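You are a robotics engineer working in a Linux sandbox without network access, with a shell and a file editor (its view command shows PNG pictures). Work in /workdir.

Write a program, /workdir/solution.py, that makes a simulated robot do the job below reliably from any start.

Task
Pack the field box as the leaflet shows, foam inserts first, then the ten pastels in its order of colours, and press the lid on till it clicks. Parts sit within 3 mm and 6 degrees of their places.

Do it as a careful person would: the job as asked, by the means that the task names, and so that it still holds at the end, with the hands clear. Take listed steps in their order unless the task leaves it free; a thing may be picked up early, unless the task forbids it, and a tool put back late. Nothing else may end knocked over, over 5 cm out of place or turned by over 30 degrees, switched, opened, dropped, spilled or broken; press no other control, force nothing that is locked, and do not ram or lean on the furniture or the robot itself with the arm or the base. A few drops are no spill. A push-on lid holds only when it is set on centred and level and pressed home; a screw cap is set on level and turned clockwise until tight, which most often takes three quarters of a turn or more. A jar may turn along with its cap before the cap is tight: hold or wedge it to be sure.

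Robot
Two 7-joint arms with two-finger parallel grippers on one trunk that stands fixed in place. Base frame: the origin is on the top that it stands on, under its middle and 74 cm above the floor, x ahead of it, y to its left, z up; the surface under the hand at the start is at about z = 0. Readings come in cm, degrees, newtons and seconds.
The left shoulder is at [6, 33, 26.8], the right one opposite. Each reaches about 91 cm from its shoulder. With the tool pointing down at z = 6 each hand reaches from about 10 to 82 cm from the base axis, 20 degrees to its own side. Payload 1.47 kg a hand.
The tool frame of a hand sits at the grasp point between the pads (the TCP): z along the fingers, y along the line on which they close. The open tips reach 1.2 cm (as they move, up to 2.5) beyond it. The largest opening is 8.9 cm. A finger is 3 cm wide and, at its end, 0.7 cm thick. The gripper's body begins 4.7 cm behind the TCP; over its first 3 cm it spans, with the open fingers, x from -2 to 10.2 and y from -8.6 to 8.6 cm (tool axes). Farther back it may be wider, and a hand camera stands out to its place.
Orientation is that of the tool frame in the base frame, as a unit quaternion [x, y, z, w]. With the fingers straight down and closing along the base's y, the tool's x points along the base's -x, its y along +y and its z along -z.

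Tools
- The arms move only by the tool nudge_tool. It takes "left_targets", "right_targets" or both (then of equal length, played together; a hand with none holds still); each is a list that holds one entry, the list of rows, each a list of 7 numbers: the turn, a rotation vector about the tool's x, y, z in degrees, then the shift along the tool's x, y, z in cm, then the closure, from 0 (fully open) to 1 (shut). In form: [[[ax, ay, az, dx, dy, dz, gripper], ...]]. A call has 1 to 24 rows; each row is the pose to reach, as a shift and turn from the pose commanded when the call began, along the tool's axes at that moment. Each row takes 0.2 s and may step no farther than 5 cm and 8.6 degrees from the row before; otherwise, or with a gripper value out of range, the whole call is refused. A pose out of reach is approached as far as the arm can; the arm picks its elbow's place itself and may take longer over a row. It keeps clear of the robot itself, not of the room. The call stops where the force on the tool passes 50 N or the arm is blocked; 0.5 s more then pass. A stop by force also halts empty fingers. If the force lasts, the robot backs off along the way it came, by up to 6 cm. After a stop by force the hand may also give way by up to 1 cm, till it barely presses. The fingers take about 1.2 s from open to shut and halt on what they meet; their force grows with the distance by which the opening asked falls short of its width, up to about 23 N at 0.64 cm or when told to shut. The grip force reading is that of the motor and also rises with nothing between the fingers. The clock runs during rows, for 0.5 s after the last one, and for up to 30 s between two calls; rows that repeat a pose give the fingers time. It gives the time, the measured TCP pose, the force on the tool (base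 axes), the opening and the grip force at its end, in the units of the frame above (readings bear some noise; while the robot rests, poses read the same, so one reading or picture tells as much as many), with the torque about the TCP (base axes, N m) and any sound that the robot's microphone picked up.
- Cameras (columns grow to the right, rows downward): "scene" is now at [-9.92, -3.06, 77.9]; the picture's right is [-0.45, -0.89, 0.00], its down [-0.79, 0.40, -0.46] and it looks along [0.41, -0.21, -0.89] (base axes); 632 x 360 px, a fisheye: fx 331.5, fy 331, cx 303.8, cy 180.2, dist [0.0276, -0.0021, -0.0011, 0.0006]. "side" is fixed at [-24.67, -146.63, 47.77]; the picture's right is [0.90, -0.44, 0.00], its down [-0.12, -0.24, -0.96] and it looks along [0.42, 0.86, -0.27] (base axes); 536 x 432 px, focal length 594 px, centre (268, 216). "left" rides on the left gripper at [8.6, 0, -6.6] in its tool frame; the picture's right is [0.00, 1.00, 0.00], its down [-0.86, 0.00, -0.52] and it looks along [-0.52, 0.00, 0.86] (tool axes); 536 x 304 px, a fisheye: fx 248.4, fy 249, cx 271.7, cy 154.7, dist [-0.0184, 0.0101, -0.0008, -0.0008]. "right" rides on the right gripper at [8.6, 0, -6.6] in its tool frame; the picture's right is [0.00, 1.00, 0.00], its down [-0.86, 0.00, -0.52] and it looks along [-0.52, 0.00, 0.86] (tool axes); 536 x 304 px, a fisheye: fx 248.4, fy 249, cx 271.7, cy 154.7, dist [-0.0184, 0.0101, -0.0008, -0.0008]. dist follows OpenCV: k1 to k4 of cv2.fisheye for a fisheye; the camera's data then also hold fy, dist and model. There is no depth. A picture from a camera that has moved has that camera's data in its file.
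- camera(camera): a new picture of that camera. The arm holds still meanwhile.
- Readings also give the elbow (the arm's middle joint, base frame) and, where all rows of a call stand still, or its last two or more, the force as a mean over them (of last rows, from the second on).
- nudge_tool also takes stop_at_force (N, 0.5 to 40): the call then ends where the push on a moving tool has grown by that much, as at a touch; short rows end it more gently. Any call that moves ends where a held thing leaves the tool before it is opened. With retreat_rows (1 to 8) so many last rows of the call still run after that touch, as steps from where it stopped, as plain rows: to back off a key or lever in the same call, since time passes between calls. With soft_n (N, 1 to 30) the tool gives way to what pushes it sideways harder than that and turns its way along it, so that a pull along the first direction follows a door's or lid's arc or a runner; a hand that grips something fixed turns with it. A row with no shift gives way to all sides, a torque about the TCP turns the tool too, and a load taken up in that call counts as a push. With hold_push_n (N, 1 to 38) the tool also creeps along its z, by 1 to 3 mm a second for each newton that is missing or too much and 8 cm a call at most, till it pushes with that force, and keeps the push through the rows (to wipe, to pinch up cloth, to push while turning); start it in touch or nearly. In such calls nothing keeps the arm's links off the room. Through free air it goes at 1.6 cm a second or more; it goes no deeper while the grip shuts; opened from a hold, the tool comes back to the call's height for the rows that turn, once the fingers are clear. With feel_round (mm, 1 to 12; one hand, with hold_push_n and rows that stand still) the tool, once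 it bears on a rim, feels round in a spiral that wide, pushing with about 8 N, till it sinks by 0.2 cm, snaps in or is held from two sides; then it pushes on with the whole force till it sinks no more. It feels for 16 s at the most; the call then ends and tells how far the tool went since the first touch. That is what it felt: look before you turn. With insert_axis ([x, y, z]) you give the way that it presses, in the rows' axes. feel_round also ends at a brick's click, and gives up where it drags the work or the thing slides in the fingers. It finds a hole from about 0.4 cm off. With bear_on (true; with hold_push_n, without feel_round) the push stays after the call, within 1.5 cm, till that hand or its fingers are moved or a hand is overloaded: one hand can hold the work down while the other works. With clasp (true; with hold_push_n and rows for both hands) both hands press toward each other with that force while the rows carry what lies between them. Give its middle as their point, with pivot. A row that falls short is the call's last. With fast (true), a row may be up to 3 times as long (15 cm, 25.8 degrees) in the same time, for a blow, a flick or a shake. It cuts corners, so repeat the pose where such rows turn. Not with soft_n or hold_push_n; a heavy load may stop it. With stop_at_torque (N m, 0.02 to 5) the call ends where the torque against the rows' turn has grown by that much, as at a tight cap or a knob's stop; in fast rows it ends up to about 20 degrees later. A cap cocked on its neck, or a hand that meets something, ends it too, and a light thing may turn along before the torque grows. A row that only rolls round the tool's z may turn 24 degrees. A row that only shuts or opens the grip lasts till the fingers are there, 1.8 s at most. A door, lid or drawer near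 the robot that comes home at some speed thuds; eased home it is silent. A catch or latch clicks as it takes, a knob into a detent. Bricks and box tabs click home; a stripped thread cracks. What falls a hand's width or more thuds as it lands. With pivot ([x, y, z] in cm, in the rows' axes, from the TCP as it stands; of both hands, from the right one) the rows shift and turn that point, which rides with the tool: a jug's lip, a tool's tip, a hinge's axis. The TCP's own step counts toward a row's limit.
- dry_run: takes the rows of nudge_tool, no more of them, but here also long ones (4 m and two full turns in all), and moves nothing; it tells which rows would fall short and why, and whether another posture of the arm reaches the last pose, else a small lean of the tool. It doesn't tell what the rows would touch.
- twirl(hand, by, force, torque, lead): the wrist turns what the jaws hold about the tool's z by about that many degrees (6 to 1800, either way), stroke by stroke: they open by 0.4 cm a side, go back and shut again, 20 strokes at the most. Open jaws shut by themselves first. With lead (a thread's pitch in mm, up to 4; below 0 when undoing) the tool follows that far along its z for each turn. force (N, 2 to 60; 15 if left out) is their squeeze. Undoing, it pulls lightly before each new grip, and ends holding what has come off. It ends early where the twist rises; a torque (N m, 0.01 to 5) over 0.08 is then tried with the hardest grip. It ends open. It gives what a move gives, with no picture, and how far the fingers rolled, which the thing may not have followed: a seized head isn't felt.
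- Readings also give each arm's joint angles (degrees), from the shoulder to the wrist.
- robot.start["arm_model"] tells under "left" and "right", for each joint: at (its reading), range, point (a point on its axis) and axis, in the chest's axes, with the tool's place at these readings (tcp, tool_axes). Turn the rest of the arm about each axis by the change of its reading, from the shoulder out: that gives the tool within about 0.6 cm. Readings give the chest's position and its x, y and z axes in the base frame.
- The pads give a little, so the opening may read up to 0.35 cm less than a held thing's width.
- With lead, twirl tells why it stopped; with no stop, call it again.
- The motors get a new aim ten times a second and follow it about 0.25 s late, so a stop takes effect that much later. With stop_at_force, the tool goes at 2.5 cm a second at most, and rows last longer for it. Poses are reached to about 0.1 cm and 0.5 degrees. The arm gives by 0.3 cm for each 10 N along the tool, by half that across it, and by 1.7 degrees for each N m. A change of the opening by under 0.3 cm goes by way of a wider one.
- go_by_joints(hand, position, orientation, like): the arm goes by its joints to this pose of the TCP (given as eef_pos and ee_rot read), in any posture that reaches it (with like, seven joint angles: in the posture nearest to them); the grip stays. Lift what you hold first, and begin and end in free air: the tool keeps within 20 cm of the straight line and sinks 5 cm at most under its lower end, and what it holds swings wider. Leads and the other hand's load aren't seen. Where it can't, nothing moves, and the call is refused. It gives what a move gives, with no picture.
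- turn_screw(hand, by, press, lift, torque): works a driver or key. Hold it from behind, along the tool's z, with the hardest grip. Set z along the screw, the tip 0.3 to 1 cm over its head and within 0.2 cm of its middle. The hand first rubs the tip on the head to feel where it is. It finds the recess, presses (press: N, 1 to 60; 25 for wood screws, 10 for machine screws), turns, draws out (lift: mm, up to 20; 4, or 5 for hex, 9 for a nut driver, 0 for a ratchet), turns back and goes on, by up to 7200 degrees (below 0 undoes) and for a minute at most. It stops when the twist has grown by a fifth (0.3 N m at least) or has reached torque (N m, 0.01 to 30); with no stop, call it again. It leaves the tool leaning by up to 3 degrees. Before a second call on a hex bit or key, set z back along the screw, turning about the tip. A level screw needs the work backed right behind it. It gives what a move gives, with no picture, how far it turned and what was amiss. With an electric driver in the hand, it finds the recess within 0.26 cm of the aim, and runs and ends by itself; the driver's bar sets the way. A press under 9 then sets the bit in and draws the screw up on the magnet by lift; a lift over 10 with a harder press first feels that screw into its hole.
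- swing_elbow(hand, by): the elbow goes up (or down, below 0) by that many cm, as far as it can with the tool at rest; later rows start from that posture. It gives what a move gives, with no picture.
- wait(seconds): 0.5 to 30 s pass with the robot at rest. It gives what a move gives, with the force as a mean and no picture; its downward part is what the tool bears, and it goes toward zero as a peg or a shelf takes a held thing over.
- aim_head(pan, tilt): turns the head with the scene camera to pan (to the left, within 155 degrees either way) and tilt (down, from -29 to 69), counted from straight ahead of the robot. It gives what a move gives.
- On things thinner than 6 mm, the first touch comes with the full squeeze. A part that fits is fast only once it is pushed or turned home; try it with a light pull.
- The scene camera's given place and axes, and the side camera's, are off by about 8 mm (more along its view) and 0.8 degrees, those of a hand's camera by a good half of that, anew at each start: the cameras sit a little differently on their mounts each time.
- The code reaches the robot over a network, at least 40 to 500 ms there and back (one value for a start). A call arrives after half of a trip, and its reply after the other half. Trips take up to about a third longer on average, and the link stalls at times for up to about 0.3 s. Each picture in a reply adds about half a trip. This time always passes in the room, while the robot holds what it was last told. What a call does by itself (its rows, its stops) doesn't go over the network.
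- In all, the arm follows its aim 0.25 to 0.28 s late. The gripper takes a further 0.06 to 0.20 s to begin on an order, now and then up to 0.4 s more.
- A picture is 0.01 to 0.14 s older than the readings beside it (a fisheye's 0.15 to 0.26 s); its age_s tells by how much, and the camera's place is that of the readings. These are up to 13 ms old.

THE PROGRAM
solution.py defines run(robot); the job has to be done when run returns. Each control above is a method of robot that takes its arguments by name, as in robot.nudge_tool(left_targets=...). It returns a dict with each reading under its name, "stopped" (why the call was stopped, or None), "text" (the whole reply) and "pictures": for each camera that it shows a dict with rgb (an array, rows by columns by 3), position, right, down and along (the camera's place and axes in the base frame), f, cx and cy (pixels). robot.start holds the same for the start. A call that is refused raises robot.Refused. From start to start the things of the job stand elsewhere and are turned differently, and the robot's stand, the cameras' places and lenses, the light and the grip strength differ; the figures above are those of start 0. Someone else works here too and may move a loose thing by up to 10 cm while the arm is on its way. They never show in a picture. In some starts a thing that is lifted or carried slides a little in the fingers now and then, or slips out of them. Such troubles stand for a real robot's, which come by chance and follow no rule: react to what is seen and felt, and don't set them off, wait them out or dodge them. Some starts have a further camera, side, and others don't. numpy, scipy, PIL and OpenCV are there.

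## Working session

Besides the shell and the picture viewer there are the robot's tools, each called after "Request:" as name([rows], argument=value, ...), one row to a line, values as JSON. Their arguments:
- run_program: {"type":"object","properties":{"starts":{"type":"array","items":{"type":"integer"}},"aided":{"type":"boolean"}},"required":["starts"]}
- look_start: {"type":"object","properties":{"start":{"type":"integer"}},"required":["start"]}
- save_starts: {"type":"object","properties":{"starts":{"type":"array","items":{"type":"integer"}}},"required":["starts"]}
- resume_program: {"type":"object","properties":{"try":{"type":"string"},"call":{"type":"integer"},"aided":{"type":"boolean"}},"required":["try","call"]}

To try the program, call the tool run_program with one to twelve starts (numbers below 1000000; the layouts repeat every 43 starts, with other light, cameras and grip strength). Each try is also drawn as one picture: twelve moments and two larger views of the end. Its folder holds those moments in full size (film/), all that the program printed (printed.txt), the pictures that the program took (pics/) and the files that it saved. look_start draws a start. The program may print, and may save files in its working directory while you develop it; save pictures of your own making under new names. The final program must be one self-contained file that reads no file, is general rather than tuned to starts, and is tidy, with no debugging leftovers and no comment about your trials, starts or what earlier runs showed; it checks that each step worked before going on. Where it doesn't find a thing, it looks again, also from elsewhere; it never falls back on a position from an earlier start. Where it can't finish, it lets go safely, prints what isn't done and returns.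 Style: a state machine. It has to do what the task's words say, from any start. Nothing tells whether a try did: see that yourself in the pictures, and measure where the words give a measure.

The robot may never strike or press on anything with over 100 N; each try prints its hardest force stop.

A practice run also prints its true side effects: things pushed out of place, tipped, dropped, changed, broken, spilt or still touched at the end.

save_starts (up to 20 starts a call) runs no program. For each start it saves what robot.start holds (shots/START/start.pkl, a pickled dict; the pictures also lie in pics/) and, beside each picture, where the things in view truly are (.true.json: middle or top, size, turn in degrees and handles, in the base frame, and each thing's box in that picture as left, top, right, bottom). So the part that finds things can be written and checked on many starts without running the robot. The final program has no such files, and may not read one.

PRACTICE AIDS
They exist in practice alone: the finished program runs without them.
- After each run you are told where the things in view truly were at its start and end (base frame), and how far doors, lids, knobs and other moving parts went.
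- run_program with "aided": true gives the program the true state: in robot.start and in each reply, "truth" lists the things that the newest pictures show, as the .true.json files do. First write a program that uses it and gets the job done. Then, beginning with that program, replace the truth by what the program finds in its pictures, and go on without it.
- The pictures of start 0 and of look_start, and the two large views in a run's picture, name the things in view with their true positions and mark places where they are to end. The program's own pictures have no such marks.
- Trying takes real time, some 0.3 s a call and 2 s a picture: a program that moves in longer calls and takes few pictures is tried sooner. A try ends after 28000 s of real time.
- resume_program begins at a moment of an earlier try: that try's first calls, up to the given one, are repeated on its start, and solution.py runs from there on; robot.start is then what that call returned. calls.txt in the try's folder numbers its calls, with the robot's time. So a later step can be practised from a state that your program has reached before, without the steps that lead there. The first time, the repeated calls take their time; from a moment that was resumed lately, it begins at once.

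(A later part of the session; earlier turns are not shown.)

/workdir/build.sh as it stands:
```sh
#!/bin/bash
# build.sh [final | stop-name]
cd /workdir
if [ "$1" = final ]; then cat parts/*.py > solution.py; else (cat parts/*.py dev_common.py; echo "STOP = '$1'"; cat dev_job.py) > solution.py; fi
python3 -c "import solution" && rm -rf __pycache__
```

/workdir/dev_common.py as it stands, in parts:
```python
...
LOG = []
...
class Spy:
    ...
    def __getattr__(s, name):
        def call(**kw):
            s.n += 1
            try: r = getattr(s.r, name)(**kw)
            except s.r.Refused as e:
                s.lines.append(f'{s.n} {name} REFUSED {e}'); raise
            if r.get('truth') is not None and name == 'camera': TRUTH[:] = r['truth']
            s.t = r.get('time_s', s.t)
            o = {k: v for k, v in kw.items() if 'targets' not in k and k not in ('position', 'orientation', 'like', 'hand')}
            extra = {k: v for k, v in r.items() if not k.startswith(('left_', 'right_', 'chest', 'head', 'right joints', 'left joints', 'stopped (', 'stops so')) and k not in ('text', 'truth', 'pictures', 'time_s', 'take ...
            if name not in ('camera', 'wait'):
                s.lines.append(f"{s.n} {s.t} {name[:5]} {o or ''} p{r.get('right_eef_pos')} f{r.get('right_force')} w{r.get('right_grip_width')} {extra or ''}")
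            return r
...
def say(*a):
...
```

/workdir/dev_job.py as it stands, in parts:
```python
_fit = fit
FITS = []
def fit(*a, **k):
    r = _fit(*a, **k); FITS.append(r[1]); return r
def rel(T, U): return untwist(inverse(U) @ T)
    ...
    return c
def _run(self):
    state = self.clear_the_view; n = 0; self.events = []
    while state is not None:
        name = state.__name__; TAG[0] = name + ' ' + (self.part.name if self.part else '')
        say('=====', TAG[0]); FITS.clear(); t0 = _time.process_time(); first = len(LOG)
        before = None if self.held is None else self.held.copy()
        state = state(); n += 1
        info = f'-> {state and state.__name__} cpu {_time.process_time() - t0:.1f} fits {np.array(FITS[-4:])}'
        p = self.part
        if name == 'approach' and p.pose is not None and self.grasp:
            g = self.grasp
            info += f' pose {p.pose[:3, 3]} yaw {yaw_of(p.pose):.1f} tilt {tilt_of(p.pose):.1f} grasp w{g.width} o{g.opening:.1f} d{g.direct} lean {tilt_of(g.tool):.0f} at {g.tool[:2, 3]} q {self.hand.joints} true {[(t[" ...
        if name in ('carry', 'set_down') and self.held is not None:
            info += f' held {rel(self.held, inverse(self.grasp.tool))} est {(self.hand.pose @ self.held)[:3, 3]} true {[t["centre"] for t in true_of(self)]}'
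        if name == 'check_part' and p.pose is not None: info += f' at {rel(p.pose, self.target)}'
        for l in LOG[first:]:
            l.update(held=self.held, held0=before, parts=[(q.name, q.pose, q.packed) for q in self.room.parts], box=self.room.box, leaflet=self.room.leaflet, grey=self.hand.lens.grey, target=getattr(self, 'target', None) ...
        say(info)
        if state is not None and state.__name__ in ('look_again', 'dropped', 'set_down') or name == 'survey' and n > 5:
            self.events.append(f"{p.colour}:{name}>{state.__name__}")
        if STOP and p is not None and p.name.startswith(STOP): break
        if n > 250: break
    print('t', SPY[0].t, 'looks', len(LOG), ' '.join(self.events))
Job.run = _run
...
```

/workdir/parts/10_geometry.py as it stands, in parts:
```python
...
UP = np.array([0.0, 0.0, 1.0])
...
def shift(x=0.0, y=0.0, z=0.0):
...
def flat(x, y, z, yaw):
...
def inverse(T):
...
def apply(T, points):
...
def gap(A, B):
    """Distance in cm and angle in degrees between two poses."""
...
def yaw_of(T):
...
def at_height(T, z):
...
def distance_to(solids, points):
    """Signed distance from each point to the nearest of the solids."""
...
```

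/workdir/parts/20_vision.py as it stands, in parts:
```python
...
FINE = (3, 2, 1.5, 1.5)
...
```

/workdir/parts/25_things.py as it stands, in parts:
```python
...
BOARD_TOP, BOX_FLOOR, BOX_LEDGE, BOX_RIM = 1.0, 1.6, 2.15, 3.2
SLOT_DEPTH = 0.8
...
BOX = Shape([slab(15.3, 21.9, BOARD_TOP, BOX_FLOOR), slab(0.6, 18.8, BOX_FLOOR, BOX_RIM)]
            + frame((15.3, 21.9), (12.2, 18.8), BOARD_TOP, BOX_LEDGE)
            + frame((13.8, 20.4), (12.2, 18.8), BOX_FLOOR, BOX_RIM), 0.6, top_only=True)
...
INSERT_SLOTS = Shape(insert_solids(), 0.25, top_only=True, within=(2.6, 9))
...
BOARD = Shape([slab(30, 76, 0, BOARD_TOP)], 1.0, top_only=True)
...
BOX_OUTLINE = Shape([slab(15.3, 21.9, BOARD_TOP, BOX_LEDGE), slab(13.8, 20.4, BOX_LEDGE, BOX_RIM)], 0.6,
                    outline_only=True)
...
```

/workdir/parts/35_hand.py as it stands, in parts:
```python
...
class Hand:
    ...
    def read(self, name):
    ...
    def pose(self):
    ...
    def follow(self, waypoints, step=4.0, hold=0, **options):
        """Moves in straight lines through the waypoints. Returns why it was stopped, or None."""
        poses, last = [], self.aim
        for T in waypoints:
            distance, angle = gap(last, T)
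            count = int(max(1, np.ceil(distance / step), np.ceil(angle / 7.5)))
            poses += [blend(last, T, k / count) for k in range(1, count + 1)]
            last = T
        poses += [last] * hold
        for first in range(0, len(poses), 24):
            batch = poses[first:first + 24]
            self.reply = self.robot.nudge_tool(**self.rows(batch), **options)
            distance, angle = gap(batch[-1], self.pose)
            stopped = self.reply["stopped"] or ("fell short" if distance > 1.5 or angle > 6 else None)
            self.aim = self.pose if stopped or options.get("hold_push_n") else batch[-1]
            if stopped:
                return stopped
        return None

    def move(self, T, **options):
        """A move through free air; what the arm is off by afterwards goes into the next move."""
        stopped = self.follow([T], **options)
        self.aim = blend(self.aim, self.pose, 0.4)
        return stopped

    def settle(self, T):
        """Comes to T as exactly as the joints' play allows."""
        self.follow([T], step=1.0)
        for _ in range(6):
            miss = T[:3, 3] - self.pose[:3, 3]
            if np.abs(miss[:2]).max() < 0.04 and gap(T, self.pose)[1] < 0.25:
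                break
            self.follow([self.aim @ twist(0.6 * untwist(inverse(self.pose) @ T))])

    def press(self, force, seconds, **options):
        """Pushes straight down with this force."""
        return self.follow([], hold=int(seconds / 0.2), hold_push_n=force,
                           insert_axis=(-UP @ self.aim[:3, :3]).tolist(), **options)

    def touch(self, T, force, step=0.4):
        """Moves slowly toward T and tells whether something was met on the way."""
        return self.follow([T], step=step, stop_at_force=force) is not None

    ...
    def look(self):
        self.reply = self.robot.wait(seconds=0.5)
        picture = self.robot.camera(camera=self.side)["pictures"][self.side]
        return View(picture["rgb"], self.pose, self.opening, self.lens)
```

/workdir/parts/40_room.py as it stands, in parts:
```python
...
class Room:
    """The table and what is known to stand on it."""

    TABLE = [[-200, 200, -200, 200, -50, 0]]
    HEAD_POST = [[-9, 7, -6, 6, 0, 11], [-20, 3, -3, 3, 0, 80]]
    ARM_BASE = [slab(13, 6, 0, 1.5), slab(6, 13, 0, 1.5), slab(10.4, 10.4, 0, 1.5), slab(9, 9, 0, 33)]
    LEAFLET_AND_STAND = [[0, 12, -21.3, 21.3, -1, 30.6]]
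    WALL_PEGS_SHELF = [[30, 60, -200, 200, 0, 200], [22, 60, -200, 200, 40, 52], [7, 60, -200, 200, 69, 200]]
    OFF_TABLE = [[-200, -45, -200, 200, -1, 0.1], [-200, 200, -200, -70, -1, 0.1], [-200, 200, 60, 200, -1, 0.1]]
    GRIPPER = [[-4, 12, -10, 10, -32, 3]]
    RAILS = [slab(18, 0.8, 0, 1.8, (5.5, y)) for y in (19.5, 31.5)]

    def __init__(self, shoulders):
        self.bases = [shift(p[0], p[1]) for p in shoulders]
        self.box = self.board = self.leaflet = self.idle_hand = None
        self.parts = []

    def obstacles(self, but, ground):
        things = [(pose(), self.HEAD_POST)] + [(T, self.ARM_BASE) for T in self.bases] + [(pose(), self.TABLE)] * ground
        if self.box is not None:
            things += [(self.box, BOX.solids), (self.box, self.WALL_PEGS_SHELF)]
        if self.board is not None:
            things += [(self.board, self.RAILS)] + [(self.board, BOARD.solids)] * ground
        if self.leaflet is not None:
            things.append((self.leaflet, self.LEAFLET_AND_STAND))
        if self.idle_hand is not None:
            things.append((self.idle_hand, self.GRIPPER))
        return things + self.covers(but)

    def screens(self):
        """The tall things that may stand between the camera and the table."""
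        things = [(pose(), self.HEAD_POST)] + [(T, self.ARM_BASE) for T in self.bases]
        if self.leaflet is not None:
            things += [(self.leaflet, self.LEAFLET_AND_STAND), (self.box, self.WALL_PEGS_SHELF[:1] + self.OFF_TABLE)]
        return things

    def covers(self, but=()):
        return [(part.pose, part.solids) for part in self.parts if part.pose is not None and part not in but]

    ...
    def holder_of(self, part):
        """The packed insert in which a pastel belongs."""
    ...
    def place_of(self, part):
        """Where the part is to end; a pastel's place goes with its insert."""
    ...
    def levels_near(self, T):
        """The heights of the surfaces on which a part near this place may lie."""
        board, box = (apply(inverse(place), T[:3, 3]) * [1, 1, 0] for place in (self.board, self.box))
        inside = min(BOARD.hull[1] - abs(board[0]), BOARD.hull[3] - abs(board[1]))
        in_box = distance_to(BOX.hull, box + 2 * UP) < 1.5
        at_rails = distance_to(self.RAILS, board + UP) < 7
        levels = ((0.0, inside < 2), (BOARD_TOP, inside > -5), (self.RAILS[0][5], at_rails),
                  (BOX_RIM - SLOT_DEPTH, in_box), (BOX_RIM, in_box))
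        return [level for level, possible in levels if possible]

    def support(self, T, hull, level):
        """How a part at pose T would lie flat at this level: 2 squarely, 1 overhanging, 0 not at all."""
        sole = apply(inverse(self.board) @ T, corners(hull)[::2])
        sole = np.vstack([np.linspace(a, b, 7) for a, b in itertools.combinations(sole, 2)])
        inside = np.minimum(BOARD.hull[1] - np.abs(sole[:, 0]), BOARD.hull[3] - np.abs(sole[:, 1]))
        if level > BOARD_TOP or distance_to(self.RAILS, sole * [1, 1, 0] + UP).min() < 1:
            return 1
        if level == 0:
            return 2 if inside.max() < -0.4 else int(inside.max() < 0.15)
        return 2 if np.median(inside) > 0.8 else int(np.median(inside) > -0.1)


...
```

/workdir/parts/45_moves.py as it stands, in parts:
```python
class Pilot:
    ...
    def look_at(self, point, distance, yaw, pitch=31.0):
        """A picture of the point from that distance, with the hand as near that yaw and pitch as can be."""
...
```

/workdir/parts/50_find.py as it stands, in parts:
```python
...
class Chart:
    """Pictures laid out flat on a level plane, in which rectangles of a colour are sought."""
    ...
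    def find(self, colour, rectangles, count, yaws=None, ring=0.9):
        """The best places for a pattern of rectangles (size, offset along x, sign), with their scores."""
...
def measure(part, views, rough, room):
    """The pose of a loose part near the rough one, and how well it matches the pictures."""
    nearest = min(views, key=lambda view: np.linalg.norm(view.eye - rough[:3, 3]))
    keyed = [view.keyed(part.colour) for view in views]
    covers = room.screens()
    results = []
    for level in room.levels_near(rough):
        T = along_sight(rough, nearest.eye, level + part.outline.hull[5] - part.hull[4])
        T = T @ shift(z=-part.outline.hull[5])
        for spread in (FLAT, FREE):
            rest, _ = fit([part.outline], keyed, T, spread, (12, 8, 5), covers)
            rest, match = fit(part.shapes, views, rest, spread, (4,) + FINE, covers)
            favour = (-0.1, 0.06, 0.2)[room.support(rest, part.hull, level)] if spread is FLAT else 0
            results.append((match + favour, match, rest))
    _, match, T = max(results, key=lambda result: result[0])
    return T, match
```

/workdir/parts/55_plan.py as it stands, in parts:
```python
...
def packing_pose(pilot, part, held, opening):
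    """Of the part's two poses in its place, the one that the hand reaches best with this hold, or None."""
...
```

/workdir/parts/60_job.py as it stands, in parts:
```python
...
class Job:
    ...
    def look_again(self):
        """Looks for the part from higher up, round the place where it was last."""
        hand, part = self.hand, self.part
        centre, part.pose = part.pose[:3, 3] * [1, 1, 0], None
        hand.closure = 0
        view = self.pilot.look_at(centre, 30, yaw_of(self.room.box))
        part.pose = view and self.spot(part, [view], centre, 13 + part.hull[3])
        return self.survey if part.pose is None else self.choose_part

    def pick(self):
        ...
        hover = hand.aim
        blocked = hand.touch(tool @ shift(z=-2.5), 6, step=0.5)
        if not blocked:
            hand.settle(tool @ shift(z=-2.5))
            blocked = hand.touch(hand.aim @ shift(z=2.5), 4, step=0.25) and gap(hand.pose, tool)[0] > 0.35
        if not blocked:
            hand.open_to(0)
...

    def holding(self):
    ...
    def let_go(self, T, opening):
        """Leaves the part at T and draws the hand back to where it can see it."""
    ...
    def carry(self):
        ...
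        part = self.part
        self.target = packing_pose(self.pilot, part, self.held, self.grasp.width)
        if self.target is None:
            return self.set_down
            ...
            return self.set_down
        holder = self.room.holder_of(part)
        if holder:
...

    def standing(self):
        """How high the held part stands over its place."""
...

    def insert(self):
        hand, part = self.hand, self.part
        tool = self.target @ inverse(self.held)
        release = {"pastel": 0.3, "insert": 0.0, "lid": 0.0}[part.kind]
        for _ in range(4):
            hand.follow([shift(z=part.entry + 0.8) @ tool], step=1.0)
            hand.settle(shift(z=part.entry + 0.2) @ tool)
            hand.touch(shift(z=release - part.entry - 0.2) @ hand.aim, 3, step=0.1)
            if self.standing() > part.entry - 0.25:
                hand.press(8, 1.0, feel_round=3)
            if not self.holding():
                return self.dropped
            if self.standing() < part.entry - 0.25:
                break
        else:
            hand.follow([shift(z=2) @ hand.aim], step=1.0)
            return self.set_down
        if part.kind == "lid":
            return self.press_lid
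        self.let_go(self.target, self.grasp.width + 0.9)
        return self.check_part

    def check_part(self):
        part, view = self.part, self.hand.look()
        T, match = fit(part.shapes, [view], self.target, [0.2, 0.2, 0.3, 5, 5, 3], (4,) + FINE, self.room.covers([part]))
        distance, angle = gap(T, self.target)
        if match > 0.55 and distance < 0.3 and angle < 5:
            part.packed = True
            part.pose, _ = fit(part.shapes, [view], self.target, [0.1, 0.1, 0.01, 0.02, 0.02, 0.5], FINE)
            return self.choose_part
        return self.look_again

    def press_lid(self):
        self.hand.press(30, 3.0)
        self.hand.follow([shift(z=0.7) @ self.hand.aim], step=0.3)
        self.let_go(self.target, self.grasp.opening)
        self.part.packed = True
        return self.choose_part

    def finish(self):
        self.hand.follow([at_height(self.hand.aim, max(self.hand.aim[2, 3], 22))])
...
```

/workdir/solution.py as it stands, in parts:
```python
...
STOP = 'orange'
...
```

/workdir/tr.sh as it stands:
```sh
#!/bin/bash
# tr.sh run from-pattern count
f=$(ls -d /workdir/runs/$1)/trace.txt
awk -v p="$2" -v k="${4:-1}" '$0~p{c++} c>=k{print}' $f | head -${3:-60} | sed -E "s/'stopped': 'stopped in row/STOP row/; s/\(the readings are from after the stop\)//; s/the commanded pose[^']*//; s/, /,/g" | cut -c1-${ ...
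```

```bash
cd /workdir && python3 - <<'E'
p='/workdir/parts/40_room.py'
s=open(p).read()
s=s.replace("WALL_PEGS_SHELF = [[30, 60, -200, 200, 0, 200], [22, 60, -200, 200, 40, 52], [7, 60, -200, 200, 69, 200]]","WALL_PEGS_SHELF = [[35.5, 70, -200, 200, 0, 200], [27.5, 70, -200, 200, 40, 52], [12.5, 70, -200, 200, 69, 200]]")
s=s.replace("[[-200, -45, -200, 200, -1, 0.1]","[[-200, -40, -200, 200, -1, 0.1]")
s=s.replace("""            things += [(self.box, BOX.solids), (self.box, self.WALL_PEGS_SHELF)]
        if self.board is not None:
            things += [(self.board, self.RAILS)] + [(self.board, BOARD.solids)] * ground""","""            things += [(self.box, BOX.solids), (self.board, self.RAILS), (self.board, self.WALL_PEGS_SHELF)]
            things += [(self.board, BOARD.solids)] * ground""")
s=s.replace("(self.box, self.WALL_PEGS_SHELF[:1] + self.OFF_TABLE)","(self.board, self.WALL_PEGS_SHELF[:1] + self.OFF_TABLE)")
s=s.replace('''    def covers(self, but=()):
''','''    def move_box(self, T):
        """Notes the box's new pose; what is packed goes along."""
        for part in self.parts:
            if part.packed:
                part.pose = T @ inverse(self.box) @ part.pose
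        self.box = T

    def packed_covers(self, but):
        """The box and what is packed in it, which hide the edges of anything among them."""
        return [(self.box, BOX.solids)] + [(p.pose, p.solids) for p in self.parts if p.packed and p is not but]

    def covers(self, but=()):
''')
s=s.replace("(BOX_RIM - SLOT_DEPTH, in_box), (BOX_RIM, in_box))","(BOX_FLOOR, in_box), (BOX_RIM - SLOT_DEPTH, in_box), (BOX_RIM, in_box))")
open(p,'w').write(s)
p='/workdir/parts/50_find.py'
s=open(p).read()
s=s.replace("    covers = room.screens()\n","    covers = room.screens() + room.packed_covers(part)\n")
s+='''

def follow_box(view, room, covers=()):
    """Corrects the poses of the box and of the inserts in it. Tells whether the box was where it is thought to be."""
    hiding = list(covers) + [(part.pose, part.solids) for part in room.parts if part.packed]
    T, match = fit([BOX], [view], room.box, [0.15, 0.15, 0.01, 0.02, 0.02, 0.4], (5, 4) + FINE, hiding)
    if match < 0.5:
        return False
    room.move_box(T)
    for insert in room.parts:
        if insert.packed and insert.kind == "insert":
            hiding = list(covers) + room.packed_covers(insert)
            T, match = fit([INSERT_SLOTS], [view], insert.pose, [0.07, 0.07, 0.01, 0.02, 0.02, 0.2], FINE, hiding)
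            if match > 0.6:
                insert.pose = T
    return True
'''
open(p,'w').write(s)
p='/workdir/parts/60_job.py'
s=open(p).read()
s=s.replace('''        blocked = hand.touch(tool @ shift(z=-2.5), 6, step=0.5)
        if not blocked:
            hand.settle(tool @ shift(z=-2.5))
            blocked = hand.touch(hand.aim @ shift(z=2.5), 4, step=0.25) and gap(hand.pose, tool)[0] > 0.35
''','''        blocked = hand.touch(tool @ shift(z=-2.5), 6, step=0.5) or hand.touch(tool, 4, step=0.25)
        blocked = blocked and gap(hand.pose, tool)[0] > 0.35
''')
a=s.index("        holder = self.room.holder_of(part)"); b=s.index("        self.target = packing_pose(self.pilot, part, self.held, self.grasp.width)\n        return self.set_down if")
s=s[:a]+"        follow_box(view, self.room, [(view.tool @ self.held, part.solids)])\n"+s[b:]
a=s.index("    def check_part"); b=s.index("    def press_lid")
s=s[:a]+'''    def check_part(self):
        part, room, view = self.part, self.room, self.hand.look()
        follow_box(view, room, [(part.pose, part.solids)])
        shapes = [INSERT_SLOTS] if part.kind == "insert" else part.shapes
        T, match = fit(shapes, [view], part.pose, [0.2, 0.2, 0.3, 5, 5, 3], (4,) + FINE, room.packed_covers(part))
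        distance, angle = gap(T, self.target)
        if match > 0.6 and distance < 0.35 and angle < 5:
            part.packed, part.pose = True, flat(*T[:2, 3], self.target[2, 3], yaw_of(T))
            return self.choose_part
        return self.look_again

'''+s[b:]
open(p,'w').write(s)
p='/workdir/dev_job.py'
s=open(p).read()
s=s.replace("r = _fit(*a, **k); FITS.append(r[1]); return r","r = _fit(*a, **k); FITS.append(r[1]); LAST[:] = [r[0]]; return r").replace("FITS = []","FITS = []; LAST = []")
s=s.replace("{rel(p.pose, self.target)}","{rel(LAST[0], self.target)}")
s=s.replace("        if n > 250: break","        if n > 250 or STOP and len(self.events) > 3: break")
open(p,'w').write(s)
E
./build.sh teal
```

```text
(no output)
```

Request:
run_program(starts=[33], aided=true)

```text
start 33: the program ran to its end; ended at 236 s after 94 calls; force stops 0; side effects: none; picture: runs/011_start33/film.png
truly, at the start (base frame, cm): foam insert middle [26.1, 3.0, 1.8], turned 127.0 degrees; foam insert middle [25.3, -26.5, 1.8], turned -96.0 degrees; green block pastel middle [34.4, -54.8, 1.9], turned 102.0 degrees; teal block pastel middle [51.8, -42.0, 1.9], turned -176.0 degrees; blue block pastel middle [25.9, -64.1, 1.6], turned 148.0 degrees; purple block pastel middle [29.6, -48.4, 1.9], turned -93.0 degrees; white block pastel middle [24.8, -55.3, 1.9], turned -31.0 degrees; pink block pastel middle [32.7, -66.1, 0.9], turned -18.0 degrees; red block pastel middle [47.2, -52.9, 1.9], turned 147.0 degrees; orange block pastel middle [39.1, -59.3, 1.9], turned 104.0 degrees; yellow block pastel middle [22.8, -44.1, 1.9], turned -116.0 degrees; brown block pastel middle [38.8, -66.8, 0.9], turned 1.0 degrees; acrylic lid middle [43.3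, 0.5, 4.5], turned -90.0 degrees; field box middle [42.8, -25.0, 2.1], turned -90.0 degrees; packing work board middle [37.3, -25.0, 0.9], turned -90.0 degrees; leaflet middle [64.6, -28.6, 13.3], turned -92.0 degrees
truly, at the end (base frame, cm): foam insert middle [45.7, -24.3, 2.4], turned 88.0 degrees; foam insert middle [25.3, -26.5, 1.8], turned -96.0 degrees; green block pastel middle [34.4, -54.8, 1.9], turned 102.0 degrees; teal block pastel middle [51.8, -42.0, 1.9], turned -176.0 degrees; blue block pastel middle [25.9, -64.1, 1.6], turned 148.0 degrees; purple block pastel middle [29.6, -48.4, 1.9], turned -93.0 degrees; white block pastel middle [24.8, -55.3, 1.9], turned -31.0 degrees; pink block pastel middle [32.7, -66.1, 0.9], turned -18.0 degrees; red block pastel middle [47.2, -52.9, 1.9], turned 147.0 degrees; orange block pastel middle [39.1, -59.3, 1.9], turned 104.0 degrees; yellow block pastel middle [22.8, -44.1, 1.9], turned -116.0 degrees; brown block pastel middle [38.8, -66.8, 0.9], turned 1.0 degrees; acrylic lid middle [43.3, 0.5, 4.5], turned -90.0 degrees; field box middle [42.5, -24.3, 2.1], turned -92.0 degrees; packing work board middle [37.3, -25.0, 0.9], turned -90.0 degrees; leaflet middle [64.6, -28.6, 13.3], turned -92.0 degrees
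t 235.4 looks 22 black:check_part>look_again black:pick>look_again black:approach>look_again black:approach>look_again
```

```bash
cd /workdir && W=260 ./tr.sh 011_start33 '===== pick' 48 | grep -v '=====\|dry_r'
```

```text
41 122.8 nudge {'stop_at_force': 6} p[26.1,2.93,6.64] f[-0.7,-0.3,-0.1] w6.28 
42 125.7 nudge {'stop_at_force': 4} p[26.1,2.91,4.13] f[0.3,-0.3,-0.1] w6.28 
43 127.4 nudge  p[26.1,2.9,4.14] f[1.2,-0.2,0.3] w5.29 
44 128.8 nudge  p[26.06,2.93,7.09] f[-0.4,0.4,-0.5] w5.29 
# -> carry cpu 0.0 fits []
45 134.3 nudge  p[46.04,-25.06,7.76] f[0.2,0.0,-0.1] w5.29 
47 look #11 carry back foam insert
# -> insert cpu 1.0 fits [0.75 0.75 0.65] held [-0.03 -0.02  0.02 -0.11 -0.44  0.04] est [ 45.98 -25.     5.37] true [[46.1,-25.0,5.4],[25.3,-26.5,1.8]]
48 137.5 nudge  p[45.97,-25.0,7.11] f[-0.4,-0.1,-0.2] w5.29 
49 138.5 nudge  p[45.99,-25.01,6.49] f[0.0,-0.2,-0.5] w5.29 
50 139.5 nudge  p[45.96,-24.99,6.48] f[0.0,-0.5,-0.4] w5.29 
51 140.4 nudge  p[45.97,-24.98,6.62] f[-0.6,0.2,0.5] w5.29 
52 142.4 nudge {'stop_at_force': 3} p[45.99,-25.0,6.19] f[-0.6,-1.0,-1.3] w5.29 {'stopped': "stopped in row 6 (right hand): the force on the tool changed by as much as was asked; 's line,as far along as the tool got",'stopped in row 6 (right hand)': "the force
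53 160.6 nudge {'hold_push_n': 8,'insert_axis': [0.005991844212050488,0.002023947377368189,0.9999800005199866],'feel_round': 3} p[45.67,-24.34,4.65] f[-1.2,-7.0,8.0] w5.29 {'the right tool went since the first touch': [-0.34,0.62,-0.08]}
54 162.7 nudge  p[45.68,-24.34,4.65] f[0.8,0.1,0.1] w6.09 
55 164.1 nudge  p[45.49,-24.01,6.32] f[0.5,-0.2,-1.0] w6.09 
56 165.3 nudge  p[45.68,-24.02,12.28] f[-0.5,-1.1,-1.4] w6.09 
# -> check_part cpu 0.1 fits []
58 look #12 check_part back foam insert
# -> look_again cpu 0.2 fits [0.24 0.35] at [-0.01 -0.18  0.42 -2.78 -2.82 -0.65]
59 171.4 nudge  p[41.97,-24.9,19.46] f[0.8,0.0,0.3] w8.9 
61 look #13 look_again back foam insert
# -> choose_part cpu 3.4 fits [0. 0. 0. 0.]
# -> approach cpu 0.0 fits []
62 179.3 nudge  p[45.65,-24.75,14.01] f[0.2,-1.2,0.8] w6.26 
65 look #14 approach back foam insert
66 186.4 nudge  p[45.33,-24.15,11.82] f[0.0,0.1,0.5] w6.26 
69 look #15 approach back foam insert
# -> pick cpu 4.4 fits [0.64 0.16 0.63 0.17] pose [ 45.41 -24.56   1.8 ] yaw 178.0 tilt 0.0 grasp w5.2 o6.3 dTrue lean 0 at [-0. -0.] q [-45.3  -5.1  57.8 139.6   6.5  43.8   8.8] true [([45.7,-24.3,2.4],88.0,0),([25.3,-26.5,1.8],-96.0,0)]
70 193.2 nudge {'stop_at_force': 6} p[45.24,-24.23,6.35] f[0.5,0.6,-0.1] w6.26 
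71 195.9 nudge {'stop_at_force': 4} p[45.29,-24.24,4.45] f[-0.4,-0.6,0.2] w6.26 {'stopped': "stopped in row 9 (right hand): the force on the tool changed by as much as was asked; 's line,as far along as the tool got",'stopped in row 9 (right hand)': "the force
72 197.1 nudge  p[45.38,-24.52,12.13] f[0.7,-0.2,1.0] w6.26 
# -> look_again cpu 0.0 fits []
73 200.7 nudge  p[41.43,-24.82,19.86] f[-0.3,0.5,0.2] w8.88 
75 look #16 look_again back foam insert
# -> choose_part cpu 3.0 fits [0.21 0.27 0.2  0.23]
```

```bash
cd /workdir && python3 - <<'E'
p='/workdir/parts/35_hand.py'
s=open(p).read()
a=s.index("    def move(self"); b=s.index("    def settle")
s=s[:a]+s[b:]
a=s.index("    def press(self"); b=s.index("    def touch(self")
s=s[:a]+'''    def weigh(self):
        """The force on the tool and the torque about the TCP (N cm), as means over a few readings."""
        readings = []
        for _ in range(4):
            self.reply = self.robot.wait(seconds=0.5)
            readings.append(np.r_[self.read("mean force"), 100 * np.array(self.read("moment"))])
        return np.split(np.mean(readings, 0), 2)

'''+s[b:]
s=s.replace('''            self.aim = self.pose if stopped or options.get("hold_push_n") else batch[-1]''','''            self.aim = self.pose if stopped else batch[-1]''')
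s=s.replace('''        picture = self.robot.camera''','''        distance, angle = gap(self.aim, self.pose)
        if distance > 0.25 or angle > 0.8:
            self.aim = self.pose
        picture = self.robot.camera''')
s=s.replace("for _ in range(6):\n            miss","for _ in range(4):\n            miss").replace("< 0.04 and gap(T, self.pose)[1] < 0.25","< 0.05 and gap(T, self.pose)[1] < 0.3")
open(p,'w').write(s)

p='/workdir/parts/55_plan.py'
s=open(p).read()
s+='''

class HoleSearch:
    """Where a hole may be, around where it was seen, given the places at which the part met its rim."""

    def __init__(self):
        steps = np.arange(-0.4, 0.41, 0.02)
        self.offsets = np.stack(np.meshgrid(steps, steps, indexing="ij"), -1)
        self.belief = (1 + (self.offsets ** 2).sum(-1) / 0.15 ** 2) ** -3

    def best(self):
        chance = ndimage.gaussian_filter(self.belief, 3.5, mode="constant")
        return self.offsets[np.unravel_index(chance.argmax(), chance.shape)]

    def missed(self, offset, contact):
        """The part stood at this offset and bore on the rim at the contact, in halves of its own size."""
        beyond = offset - self.offsets
        fits = (np.abs(beyond) < 0.09).all(-1)
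        agrees = ((beyond * np.sign(contact) > 0.08) & (np.abs(contact) > 0.5)).any(-1)
        self.belief *= np.where(fits, 0.1, np.where(agrees, 1.0, 0.25))
'''
open(p,'w').write(s)

p='/workdir/parts/40_room.py'
s=open(p).read()
s=s.replace('''        if level > BOARD_TOP or distance_to(self.RAILS, sole * [1, 1, 0] + UP).min() < 1:
            return 1
''','''        if distance_to(BOX.hull, apply(inverse(self.box) @ self.board, sole * [1, 1, 0] + 2 * UP)).min() < -0.5:
            return int(level >= BOX_FLOOR)
        if distance_to(self.RAILS, sole * [1, 1, 0] + UP).min() < 1:
            return 1
        if level > BOARD_TOP:
            return 0
''')
open(p,'w').write(s)

p='/workdir/parts/50_find.py'
s=open(p).read()
a=s.index("def follow_box")
s=s[:a]+'''def follow_box(view, room, covers=()):
    """Corrects the poses of the box, which may slide, and of the inserts in it. Tells whether it was seen."""
    hiding = list(covers) + [(part.pose, part.solids) for part in room.parts if part.packed]
    keyed = [view.keyed("warm")]

    def refine(T):
        return fit([BOX], [view], T, [0.15, 0.15, 0.01, 0.02, 0.02, 0.4], (4,) + FINE, hiding)

    def outline(T):
        return fit([BOX_OUTLINE], keyed, at_height(T, 0), [1, 1, 0.01, 0.02, 0.02, 3], (20, 14, 9, 6), covers)[0]

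    fits = [refine(room.box), refine(outline(room.box))]
    if max(match for _, match in fits) < 0.6:
        chart = Chart([view], room, room.box[:3, 3], 28, BOX_RIM - 0.5, cell=0.5)
        yaws = yaw_of(room.box) + np.arange(-45, 46, 3)
        pattern = [((15.3, 21.9), 0, 1), ((12.2, 18.8), 0, -0.7)]
        fits += [refine(outline(T)) for score, T in chart.find("warm", pattern, 2, yaws) if score > 0.4]
    T, match = max(fits, key=lambda result: result[1])
    if match < 0.55:
        return False
    room.move_box(fits[0][0] if fits[0][1] > match - 0.04 else T)
    for insert in room.parts:
        if insert.packed and insert.kind == "insert":
            hiding = list(covers) + room.packed_covers(insert)
            T, match = fit([INSERT_SLOTS], [view], insert.pose, [0.07, 0.07, 0.01, 0.02, 0.02, 0.2], FINE, hiding)
            if match > 0.6:
                insert.pose = T
    return True


def seated_pose(part, view, room):
    """The part's pose if the picture shows it sitting in its place, or else None."""
    place = room.place_of(part)
    shapes = [INSERT_SLOTS] if part.kind == "insert" else part.shapes
    T, match = fit(shapes, [view], place, [0.2, 0.2, 0.3, 5, 5, 3], (4,) + FINE, room.packed_covers(part))
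    distance, angle = gap(T, place)
    if match > 0.6 and distance < 0.35 and angle < 5:
        return flat(*T[:2, 3], place[2, 3], yaw_of(T))
    return None
'''
open(p,'w').write(s)

p='/workdir/parts/60_job.py'
s=open(p).read()
s=s.replace('''        follow_box(view, self.room, [(view.tool @ self.held, part.solids)])
''','''        if not follow_box(view, self.room, [(view.tool @ self.held, part.solids)]):
            self.hand.follow([shift(z=16) @ self.hand.aim])
            view = self.hand.look()
            part.attempts += 1
            found = follow_box(view, self.room, [(view.tool @ self.held, part.solids)])
            return self.carry if found and part.attempts < self.ATTEMPTS else self.set_down
''')
a=s.index("    def insert(self)"); b=s.index("    def finish")
s=s[:a]+'''    def insert(self):
        """Lowers the part into its place; where it meets the rim, lifts it and aims anew."""
        hand, part, search = self.hand, self.part, HoleSearch()
        for _ in range(10):
            tool = self.target @ shift(*search.best()) @ inverse(self.held)
            hand.settle(shift(z=part.entry + 0.3) @ tool)
            if self.enters():
                return self.press_lid if part.kind == "lid" else self.release
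            if not self.holding():
                return self.dropped
            offset = (inverse(self.target) @ hand.pose @ self.held)[:2, 3]
            search.missed(offset, self.contact_point() / part.hull[1:4:2])
            hand.follow([shift(z=0.6) @ hand.aim], step=0.3)
        hand.follow([shift(z=2) @ hand.aim], step=1.0)
        return self.set_down

    def enters(self):
        """Lowers the part in small steps past the rim, and tells whether nothing held it up."""
        for step in (0.35, 0.12, 0.12, 0.15):
            self.hand.follow([shift(z=-step) @ self.hand.aim], step=0.12, hold=3)
            if self.hand.read("mean force")[2] > 2.5:
                return False
        return True

    def contact_point(self):
        """Where the held part bears on something, along the x and y of its place."""
        force, torque = self.hand.weigh()
        sole = apply(self.hand.pose @ self.held, self.part.hull[4] * UP)
        torque = torque + np.cross(self.hand.pose[:3, 3] - sole, force)
        return (np.cross(UP, torque) / max(force[2], 2.0) @ self.target[:3, :3])[:2]

    def release(self):
        """Lowers the part as far as the fingers allow, and lets go."""
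        rest = self.standing() - (0.25 if self.part.kind == "pastel" else 0.1)
        if rest > 0.1:
            self.hand.touch(shift(z=-rest) @ self.hand.aim, 6, step=0.15)
        self.let_go(self.target, self.grasp.width + 0.9)
        return self.check_part

    def check_part(self):
        """Looks whether the part sits in its place, if need be again from higher up."""
        part, room = self.part, self.room
        view = self.hand.look()
        for distance in (24, None):
            seated = None
            if view and follow_box(view, room, [(part.pose, part.solids)]):
                seated = seated_pose(part, view, room)
            if seated is not None:
                part.packed, part.pose = True, seated
                return self.choose_part
            view = distance and self.pilot.look_at(part.pose[:3, 3], distance, yaw_of(room.box), 15)
        return self.look_again

    def press_lid(self):
        hand = self.hand
        for _ in range(16):
            hand.follow([shift(z=-0.12) @ hand.aim], step=0.12, hold=2)
            if hand.read("mean force")[2] > 32:
                break
        hand.follow([shift(z=0.03 * hand.read("mean force")[2]) @ hand.aim], step=0.2, hold=2)
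        for _ in range(3):
            hand.follow([shift(z=0.08) @ hand.aim], step=0.2, hold=2)
        hand.follow([shift(z=-0.24) @ hand.aim], step=0.2, hold=2)
        self.let_go(self.target, self.grasp.opening)
        hand.look()
        self.part.packed = True
        return self.choose_part

'''+s[b:]
s=s.replace('''        part.pose = view and self.spot''','''        if view and np.linalg.norm(centre - self.room.box[:3, 3]) < 20:
            follow_box(view, self.room)
        part.pose = view and self.spot''')
open(p,'w').write(s)
p='/workdir/dev_common.py'
s=open(p).read()
s=s.replace("f{r.get('right_force')}","f{r.get('right_mean force', r.get('right_force'))}").replace("'stopped (', 'stops so'","'stopped ', 'stops so'")
s=s.replace("w{r.get('right_grip_width')} {extra or ''}\")","w{r.get('right_grip_width')} {str(extra or '')[:110]}\")")
open(p,'w').write(s)
p='/workdir/dev_job.py'
s=open(p).read()
s=s.replace("def _run(self):",'''_missed = HoleSearch.missed
MISS = [0]
def _m(self, o, c):
    _missed(self, o, c); MISS[0] += 1; say('MISS at', o, 'contact', c, 'next', self.best())
HoleSearch.missed = _m
def _run(self):''').replace("'looks', len(LOG),","'looks', len(LOG), 'misses', MISS[0],")
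open(p,'w').write(s)
E
./build.sh
```

```text
(no output)
```

Request:
run_program(starts=[33], aided=true)

```text
start 33: the program ran to its end; ended at 1104 s after 565 calls; force stops 0; side effects: none; picture: runs/012_start33/film.png
truly, at the start (base frame, cm): foam insert middle [26.1, 3.0, 1.8], turned 127.0 degrees; foam insert middle [25.3, -26.5, 1.8], turned -96.0 degrees; green block pastel middle [34.4, -54.8, 1.9], turned 102.0 degrees; teal block pastel middle [51.8, -42.0, 1.9], turned -176.0 degrees; blue block pastel middle [25.9, -64.1, 1.6], turned 148.0 degrees; purple block pastel middle [29.6, -48.4, 1.9], turned -93.0 degrees; white block pastel middle [24.8, -55.3, 1.9], turned -31.0 degrees; pink block pastel middle [32.7, -66.1, 0.9], turned -18.0 degrees; red block pastel middle [47.2, -52.9, 1.9], turned 147.0 degrees; orange block pastel middle [39.1, -59.3, 1.9], turned 104.0 degrees; yellow block pastel middle [22.8, -44.1, 1.9], turned -116.0 degrees; brown block pastel middle [38.8, -66.8, 0.9], turned 1.0 degrees; acrylic lid middle [43.3, 0.5, 4.5], turned -90.0 degrees; field box middle [42.8, -25.0, 2.1], turned -90.0 degrees; packing work board middle [37.3, -25.0, 0.9], turned -90.0 degrees; leaflet middle [64.6, -28.6, 13.3], turned -92.0 degrees
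truly, at the end (base frame, cm): foam insert middle [46.1, -24.9, 2.4], turned 90.0 degrees; foam insert middle [39.7, -24.9, 2.4], turned -90.0 degrees; green block pastel middle [39.6, -17.7, 3.3], turned -89.0 degrees; teal block pastel middle [39.7, -21.3, 3.3], turned -89.0 degrees; blue block pastel middle [39.7, -24.9, 3.3], turned 90.0 degrees; purple block pastel middle [39.7, -28.5, 3.3], turned 91.0 degrees; white block pastel middle [39.8, -32.1, 3.3], turned 90.0 degrees; pink block pastel middle [46.2, -17.7, 3.3], turned 90.0 degrees; red block pastel middle [46.1, -21.2, 3.3], turned -90.0 degrees; orange block pastel middle [46.2, -24.8, 3.3], turned 90.0 degrees; yellow block pastel middle [46.2, -28.5, 3.3], turned -90.0 degrees; brown block pastel middle [46.2, -32.1, 3.3], turned 91.0 degrees; acrylic lid middle [43.0, -51.7, 3.7], turned 90.0 degrees; field box middle [42.9, -25.0, 2.1], turned -90.0 degrees; leaflet middle [64.6, -28.6, 13.3], turned -92.0 degrees; packing work board middle [37.3, -25.0, 0.9], turned -90.0 degrees
Not done: the lid could not be packed. Not packed: lid.
t 1103.5 looks 81 misses 2 pink:carry>set_down yellow:carry>set_down teal:carry>set_down blue:carry>set_down purple:carry>set_down wood:carry>set_down wood:carry>set_down wood:carry>set_down wood:carry>set_down
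```

```bash
cd /workdir && ls && wc -l parts/*.py && cat build.sh tr.sh && ./tr.sh 012_start33 '===== carry pink' 20
```

```text
ba.py
ba2.py
ba3.py
build.sh
cal.pkl
cam0.py
dev_common.py
dev_job.py
ex1.py
ex2.py
ex3.py
explore_common.py
lib.py
lib0.py
ls_starts.py
mont.py
o0.txt
o1.txt
parts
pics
plan.py
runs
sheet.py
shots
solution.py
start0
t1.py
t10.py
t11.py
t2.py
t3.py
t4.py
t5.py
t6.py
t7.py
t8.py
t9.py
tr.sh
up.py
v
    7 parts/00_head.py
  100 parts/10_geometry.py
  240 parts/20_vision.py
   66 parts/25_things.py
   66 parts/30_arm.py
  110 parts/35_hand.py
  147 parts/40_room.py
   57 parts/45_moves.py
  184 parts/50_find.py
  142 parts/55_plan.py
  315 parts/60_job.py
    4 parts/90_run.py
 1438 total
#!/bin/bash
# build.sh [final | stop-name]
cd /workdir
if [ "$1" = final ]; then cat parts/*.py > solution.py; else (cat parts/*.py dev_common.py; echo "STOP = '$1'"; cat dev_job.py) > solution.py; fi
python3 -c "import solution" && rm -rf __pycache__
#!/bin/bash
# tr.sh run from-pattern count
f=$(ls -d /workdir/runs/$1)/trace.txt
awk -v p="$2" -v k="${4:-1}" '$0~p{c++} c>=k{print}' $f | head -${3:-60} | sed -E "s/'stopped': 'stopped in row/STOP row/; s/\(the readings are from after the stop\)//; s/the commanded pose[^']*//; s/, /,/g" | cut -c1-${W:-230}
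# ===== carry pink pastel
93 219.6 nudge  p[45.91,-17.79,7.79] f[0.7,-0.7,0.3] w1.82 
95 look #17 carry pink pastel
# -> set_down cpu 0.9 fits [1.   0.77 0.92 0.83] held [-0.07 -0.03  0.49 -0.15  4.57  0.23] est [ 45.96 -17.76   5.98] true [[46.0,-17.8,6.0]]
# ===== set_down pink pastel
96 228.6 nudge  p[27.77,-13.13,6.16] f[-0.1,-0.3,-0.3] w1.82 
98 look #18 set_down pink pastel
99 231.4 nudge  p[27.78,-13.14,6.17] f[-0.2,0.3,-0.4] w1.82 
100 235.1 nudge {'stop_at_force': 3} p[27.82,-13.17,3.73] f[0.3,0.0,-0.1] w1.82 {'stopped': "stopped in row 15 (right hand): the force on the tool changed by as much as was asked; the comman
101 236.7 nudge  p[27.82,-13.17,3.73] f[-0.04,0.02,0.23] w3.42 
102 238.1 nudge  p[27.84,-13.12,5.75] f[0.1,0.2,-0.1] w3.42 
103 239.3 nudge  p[28.24,-13.05,11.68] f[-0.1,0.0,0.6] w3.42 
# -> choose_part cpu 2.6 fits [0.8  0.82]
# ===== choose_part pink pastel
# -> approach cpu 0.0 fits []
# ===== approach pink pastel
104 245.2 nudge  p[27.64,-13.15,12.11] f[0.3,-0.1,0.6] w3.42 
105 245.2 dry_r  pNone fNone wNone {'every row is in reach': ''}
107 look #19 approach pink pastel
# -> pick cpu 1.2 fits [0.33 0.24 0.35 0.24] pose [ 27.79 -13.16   1.9 ] yaw -179.0 tilt 0.0 grasp w1.8 o3.4 dTrue lean 0 at [-0. -0.] q [-87.5  38.8 128.  158.2 -37.2  54.7  71.3] true [([27.8,-13.2,1.9],90.0,0)]
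```

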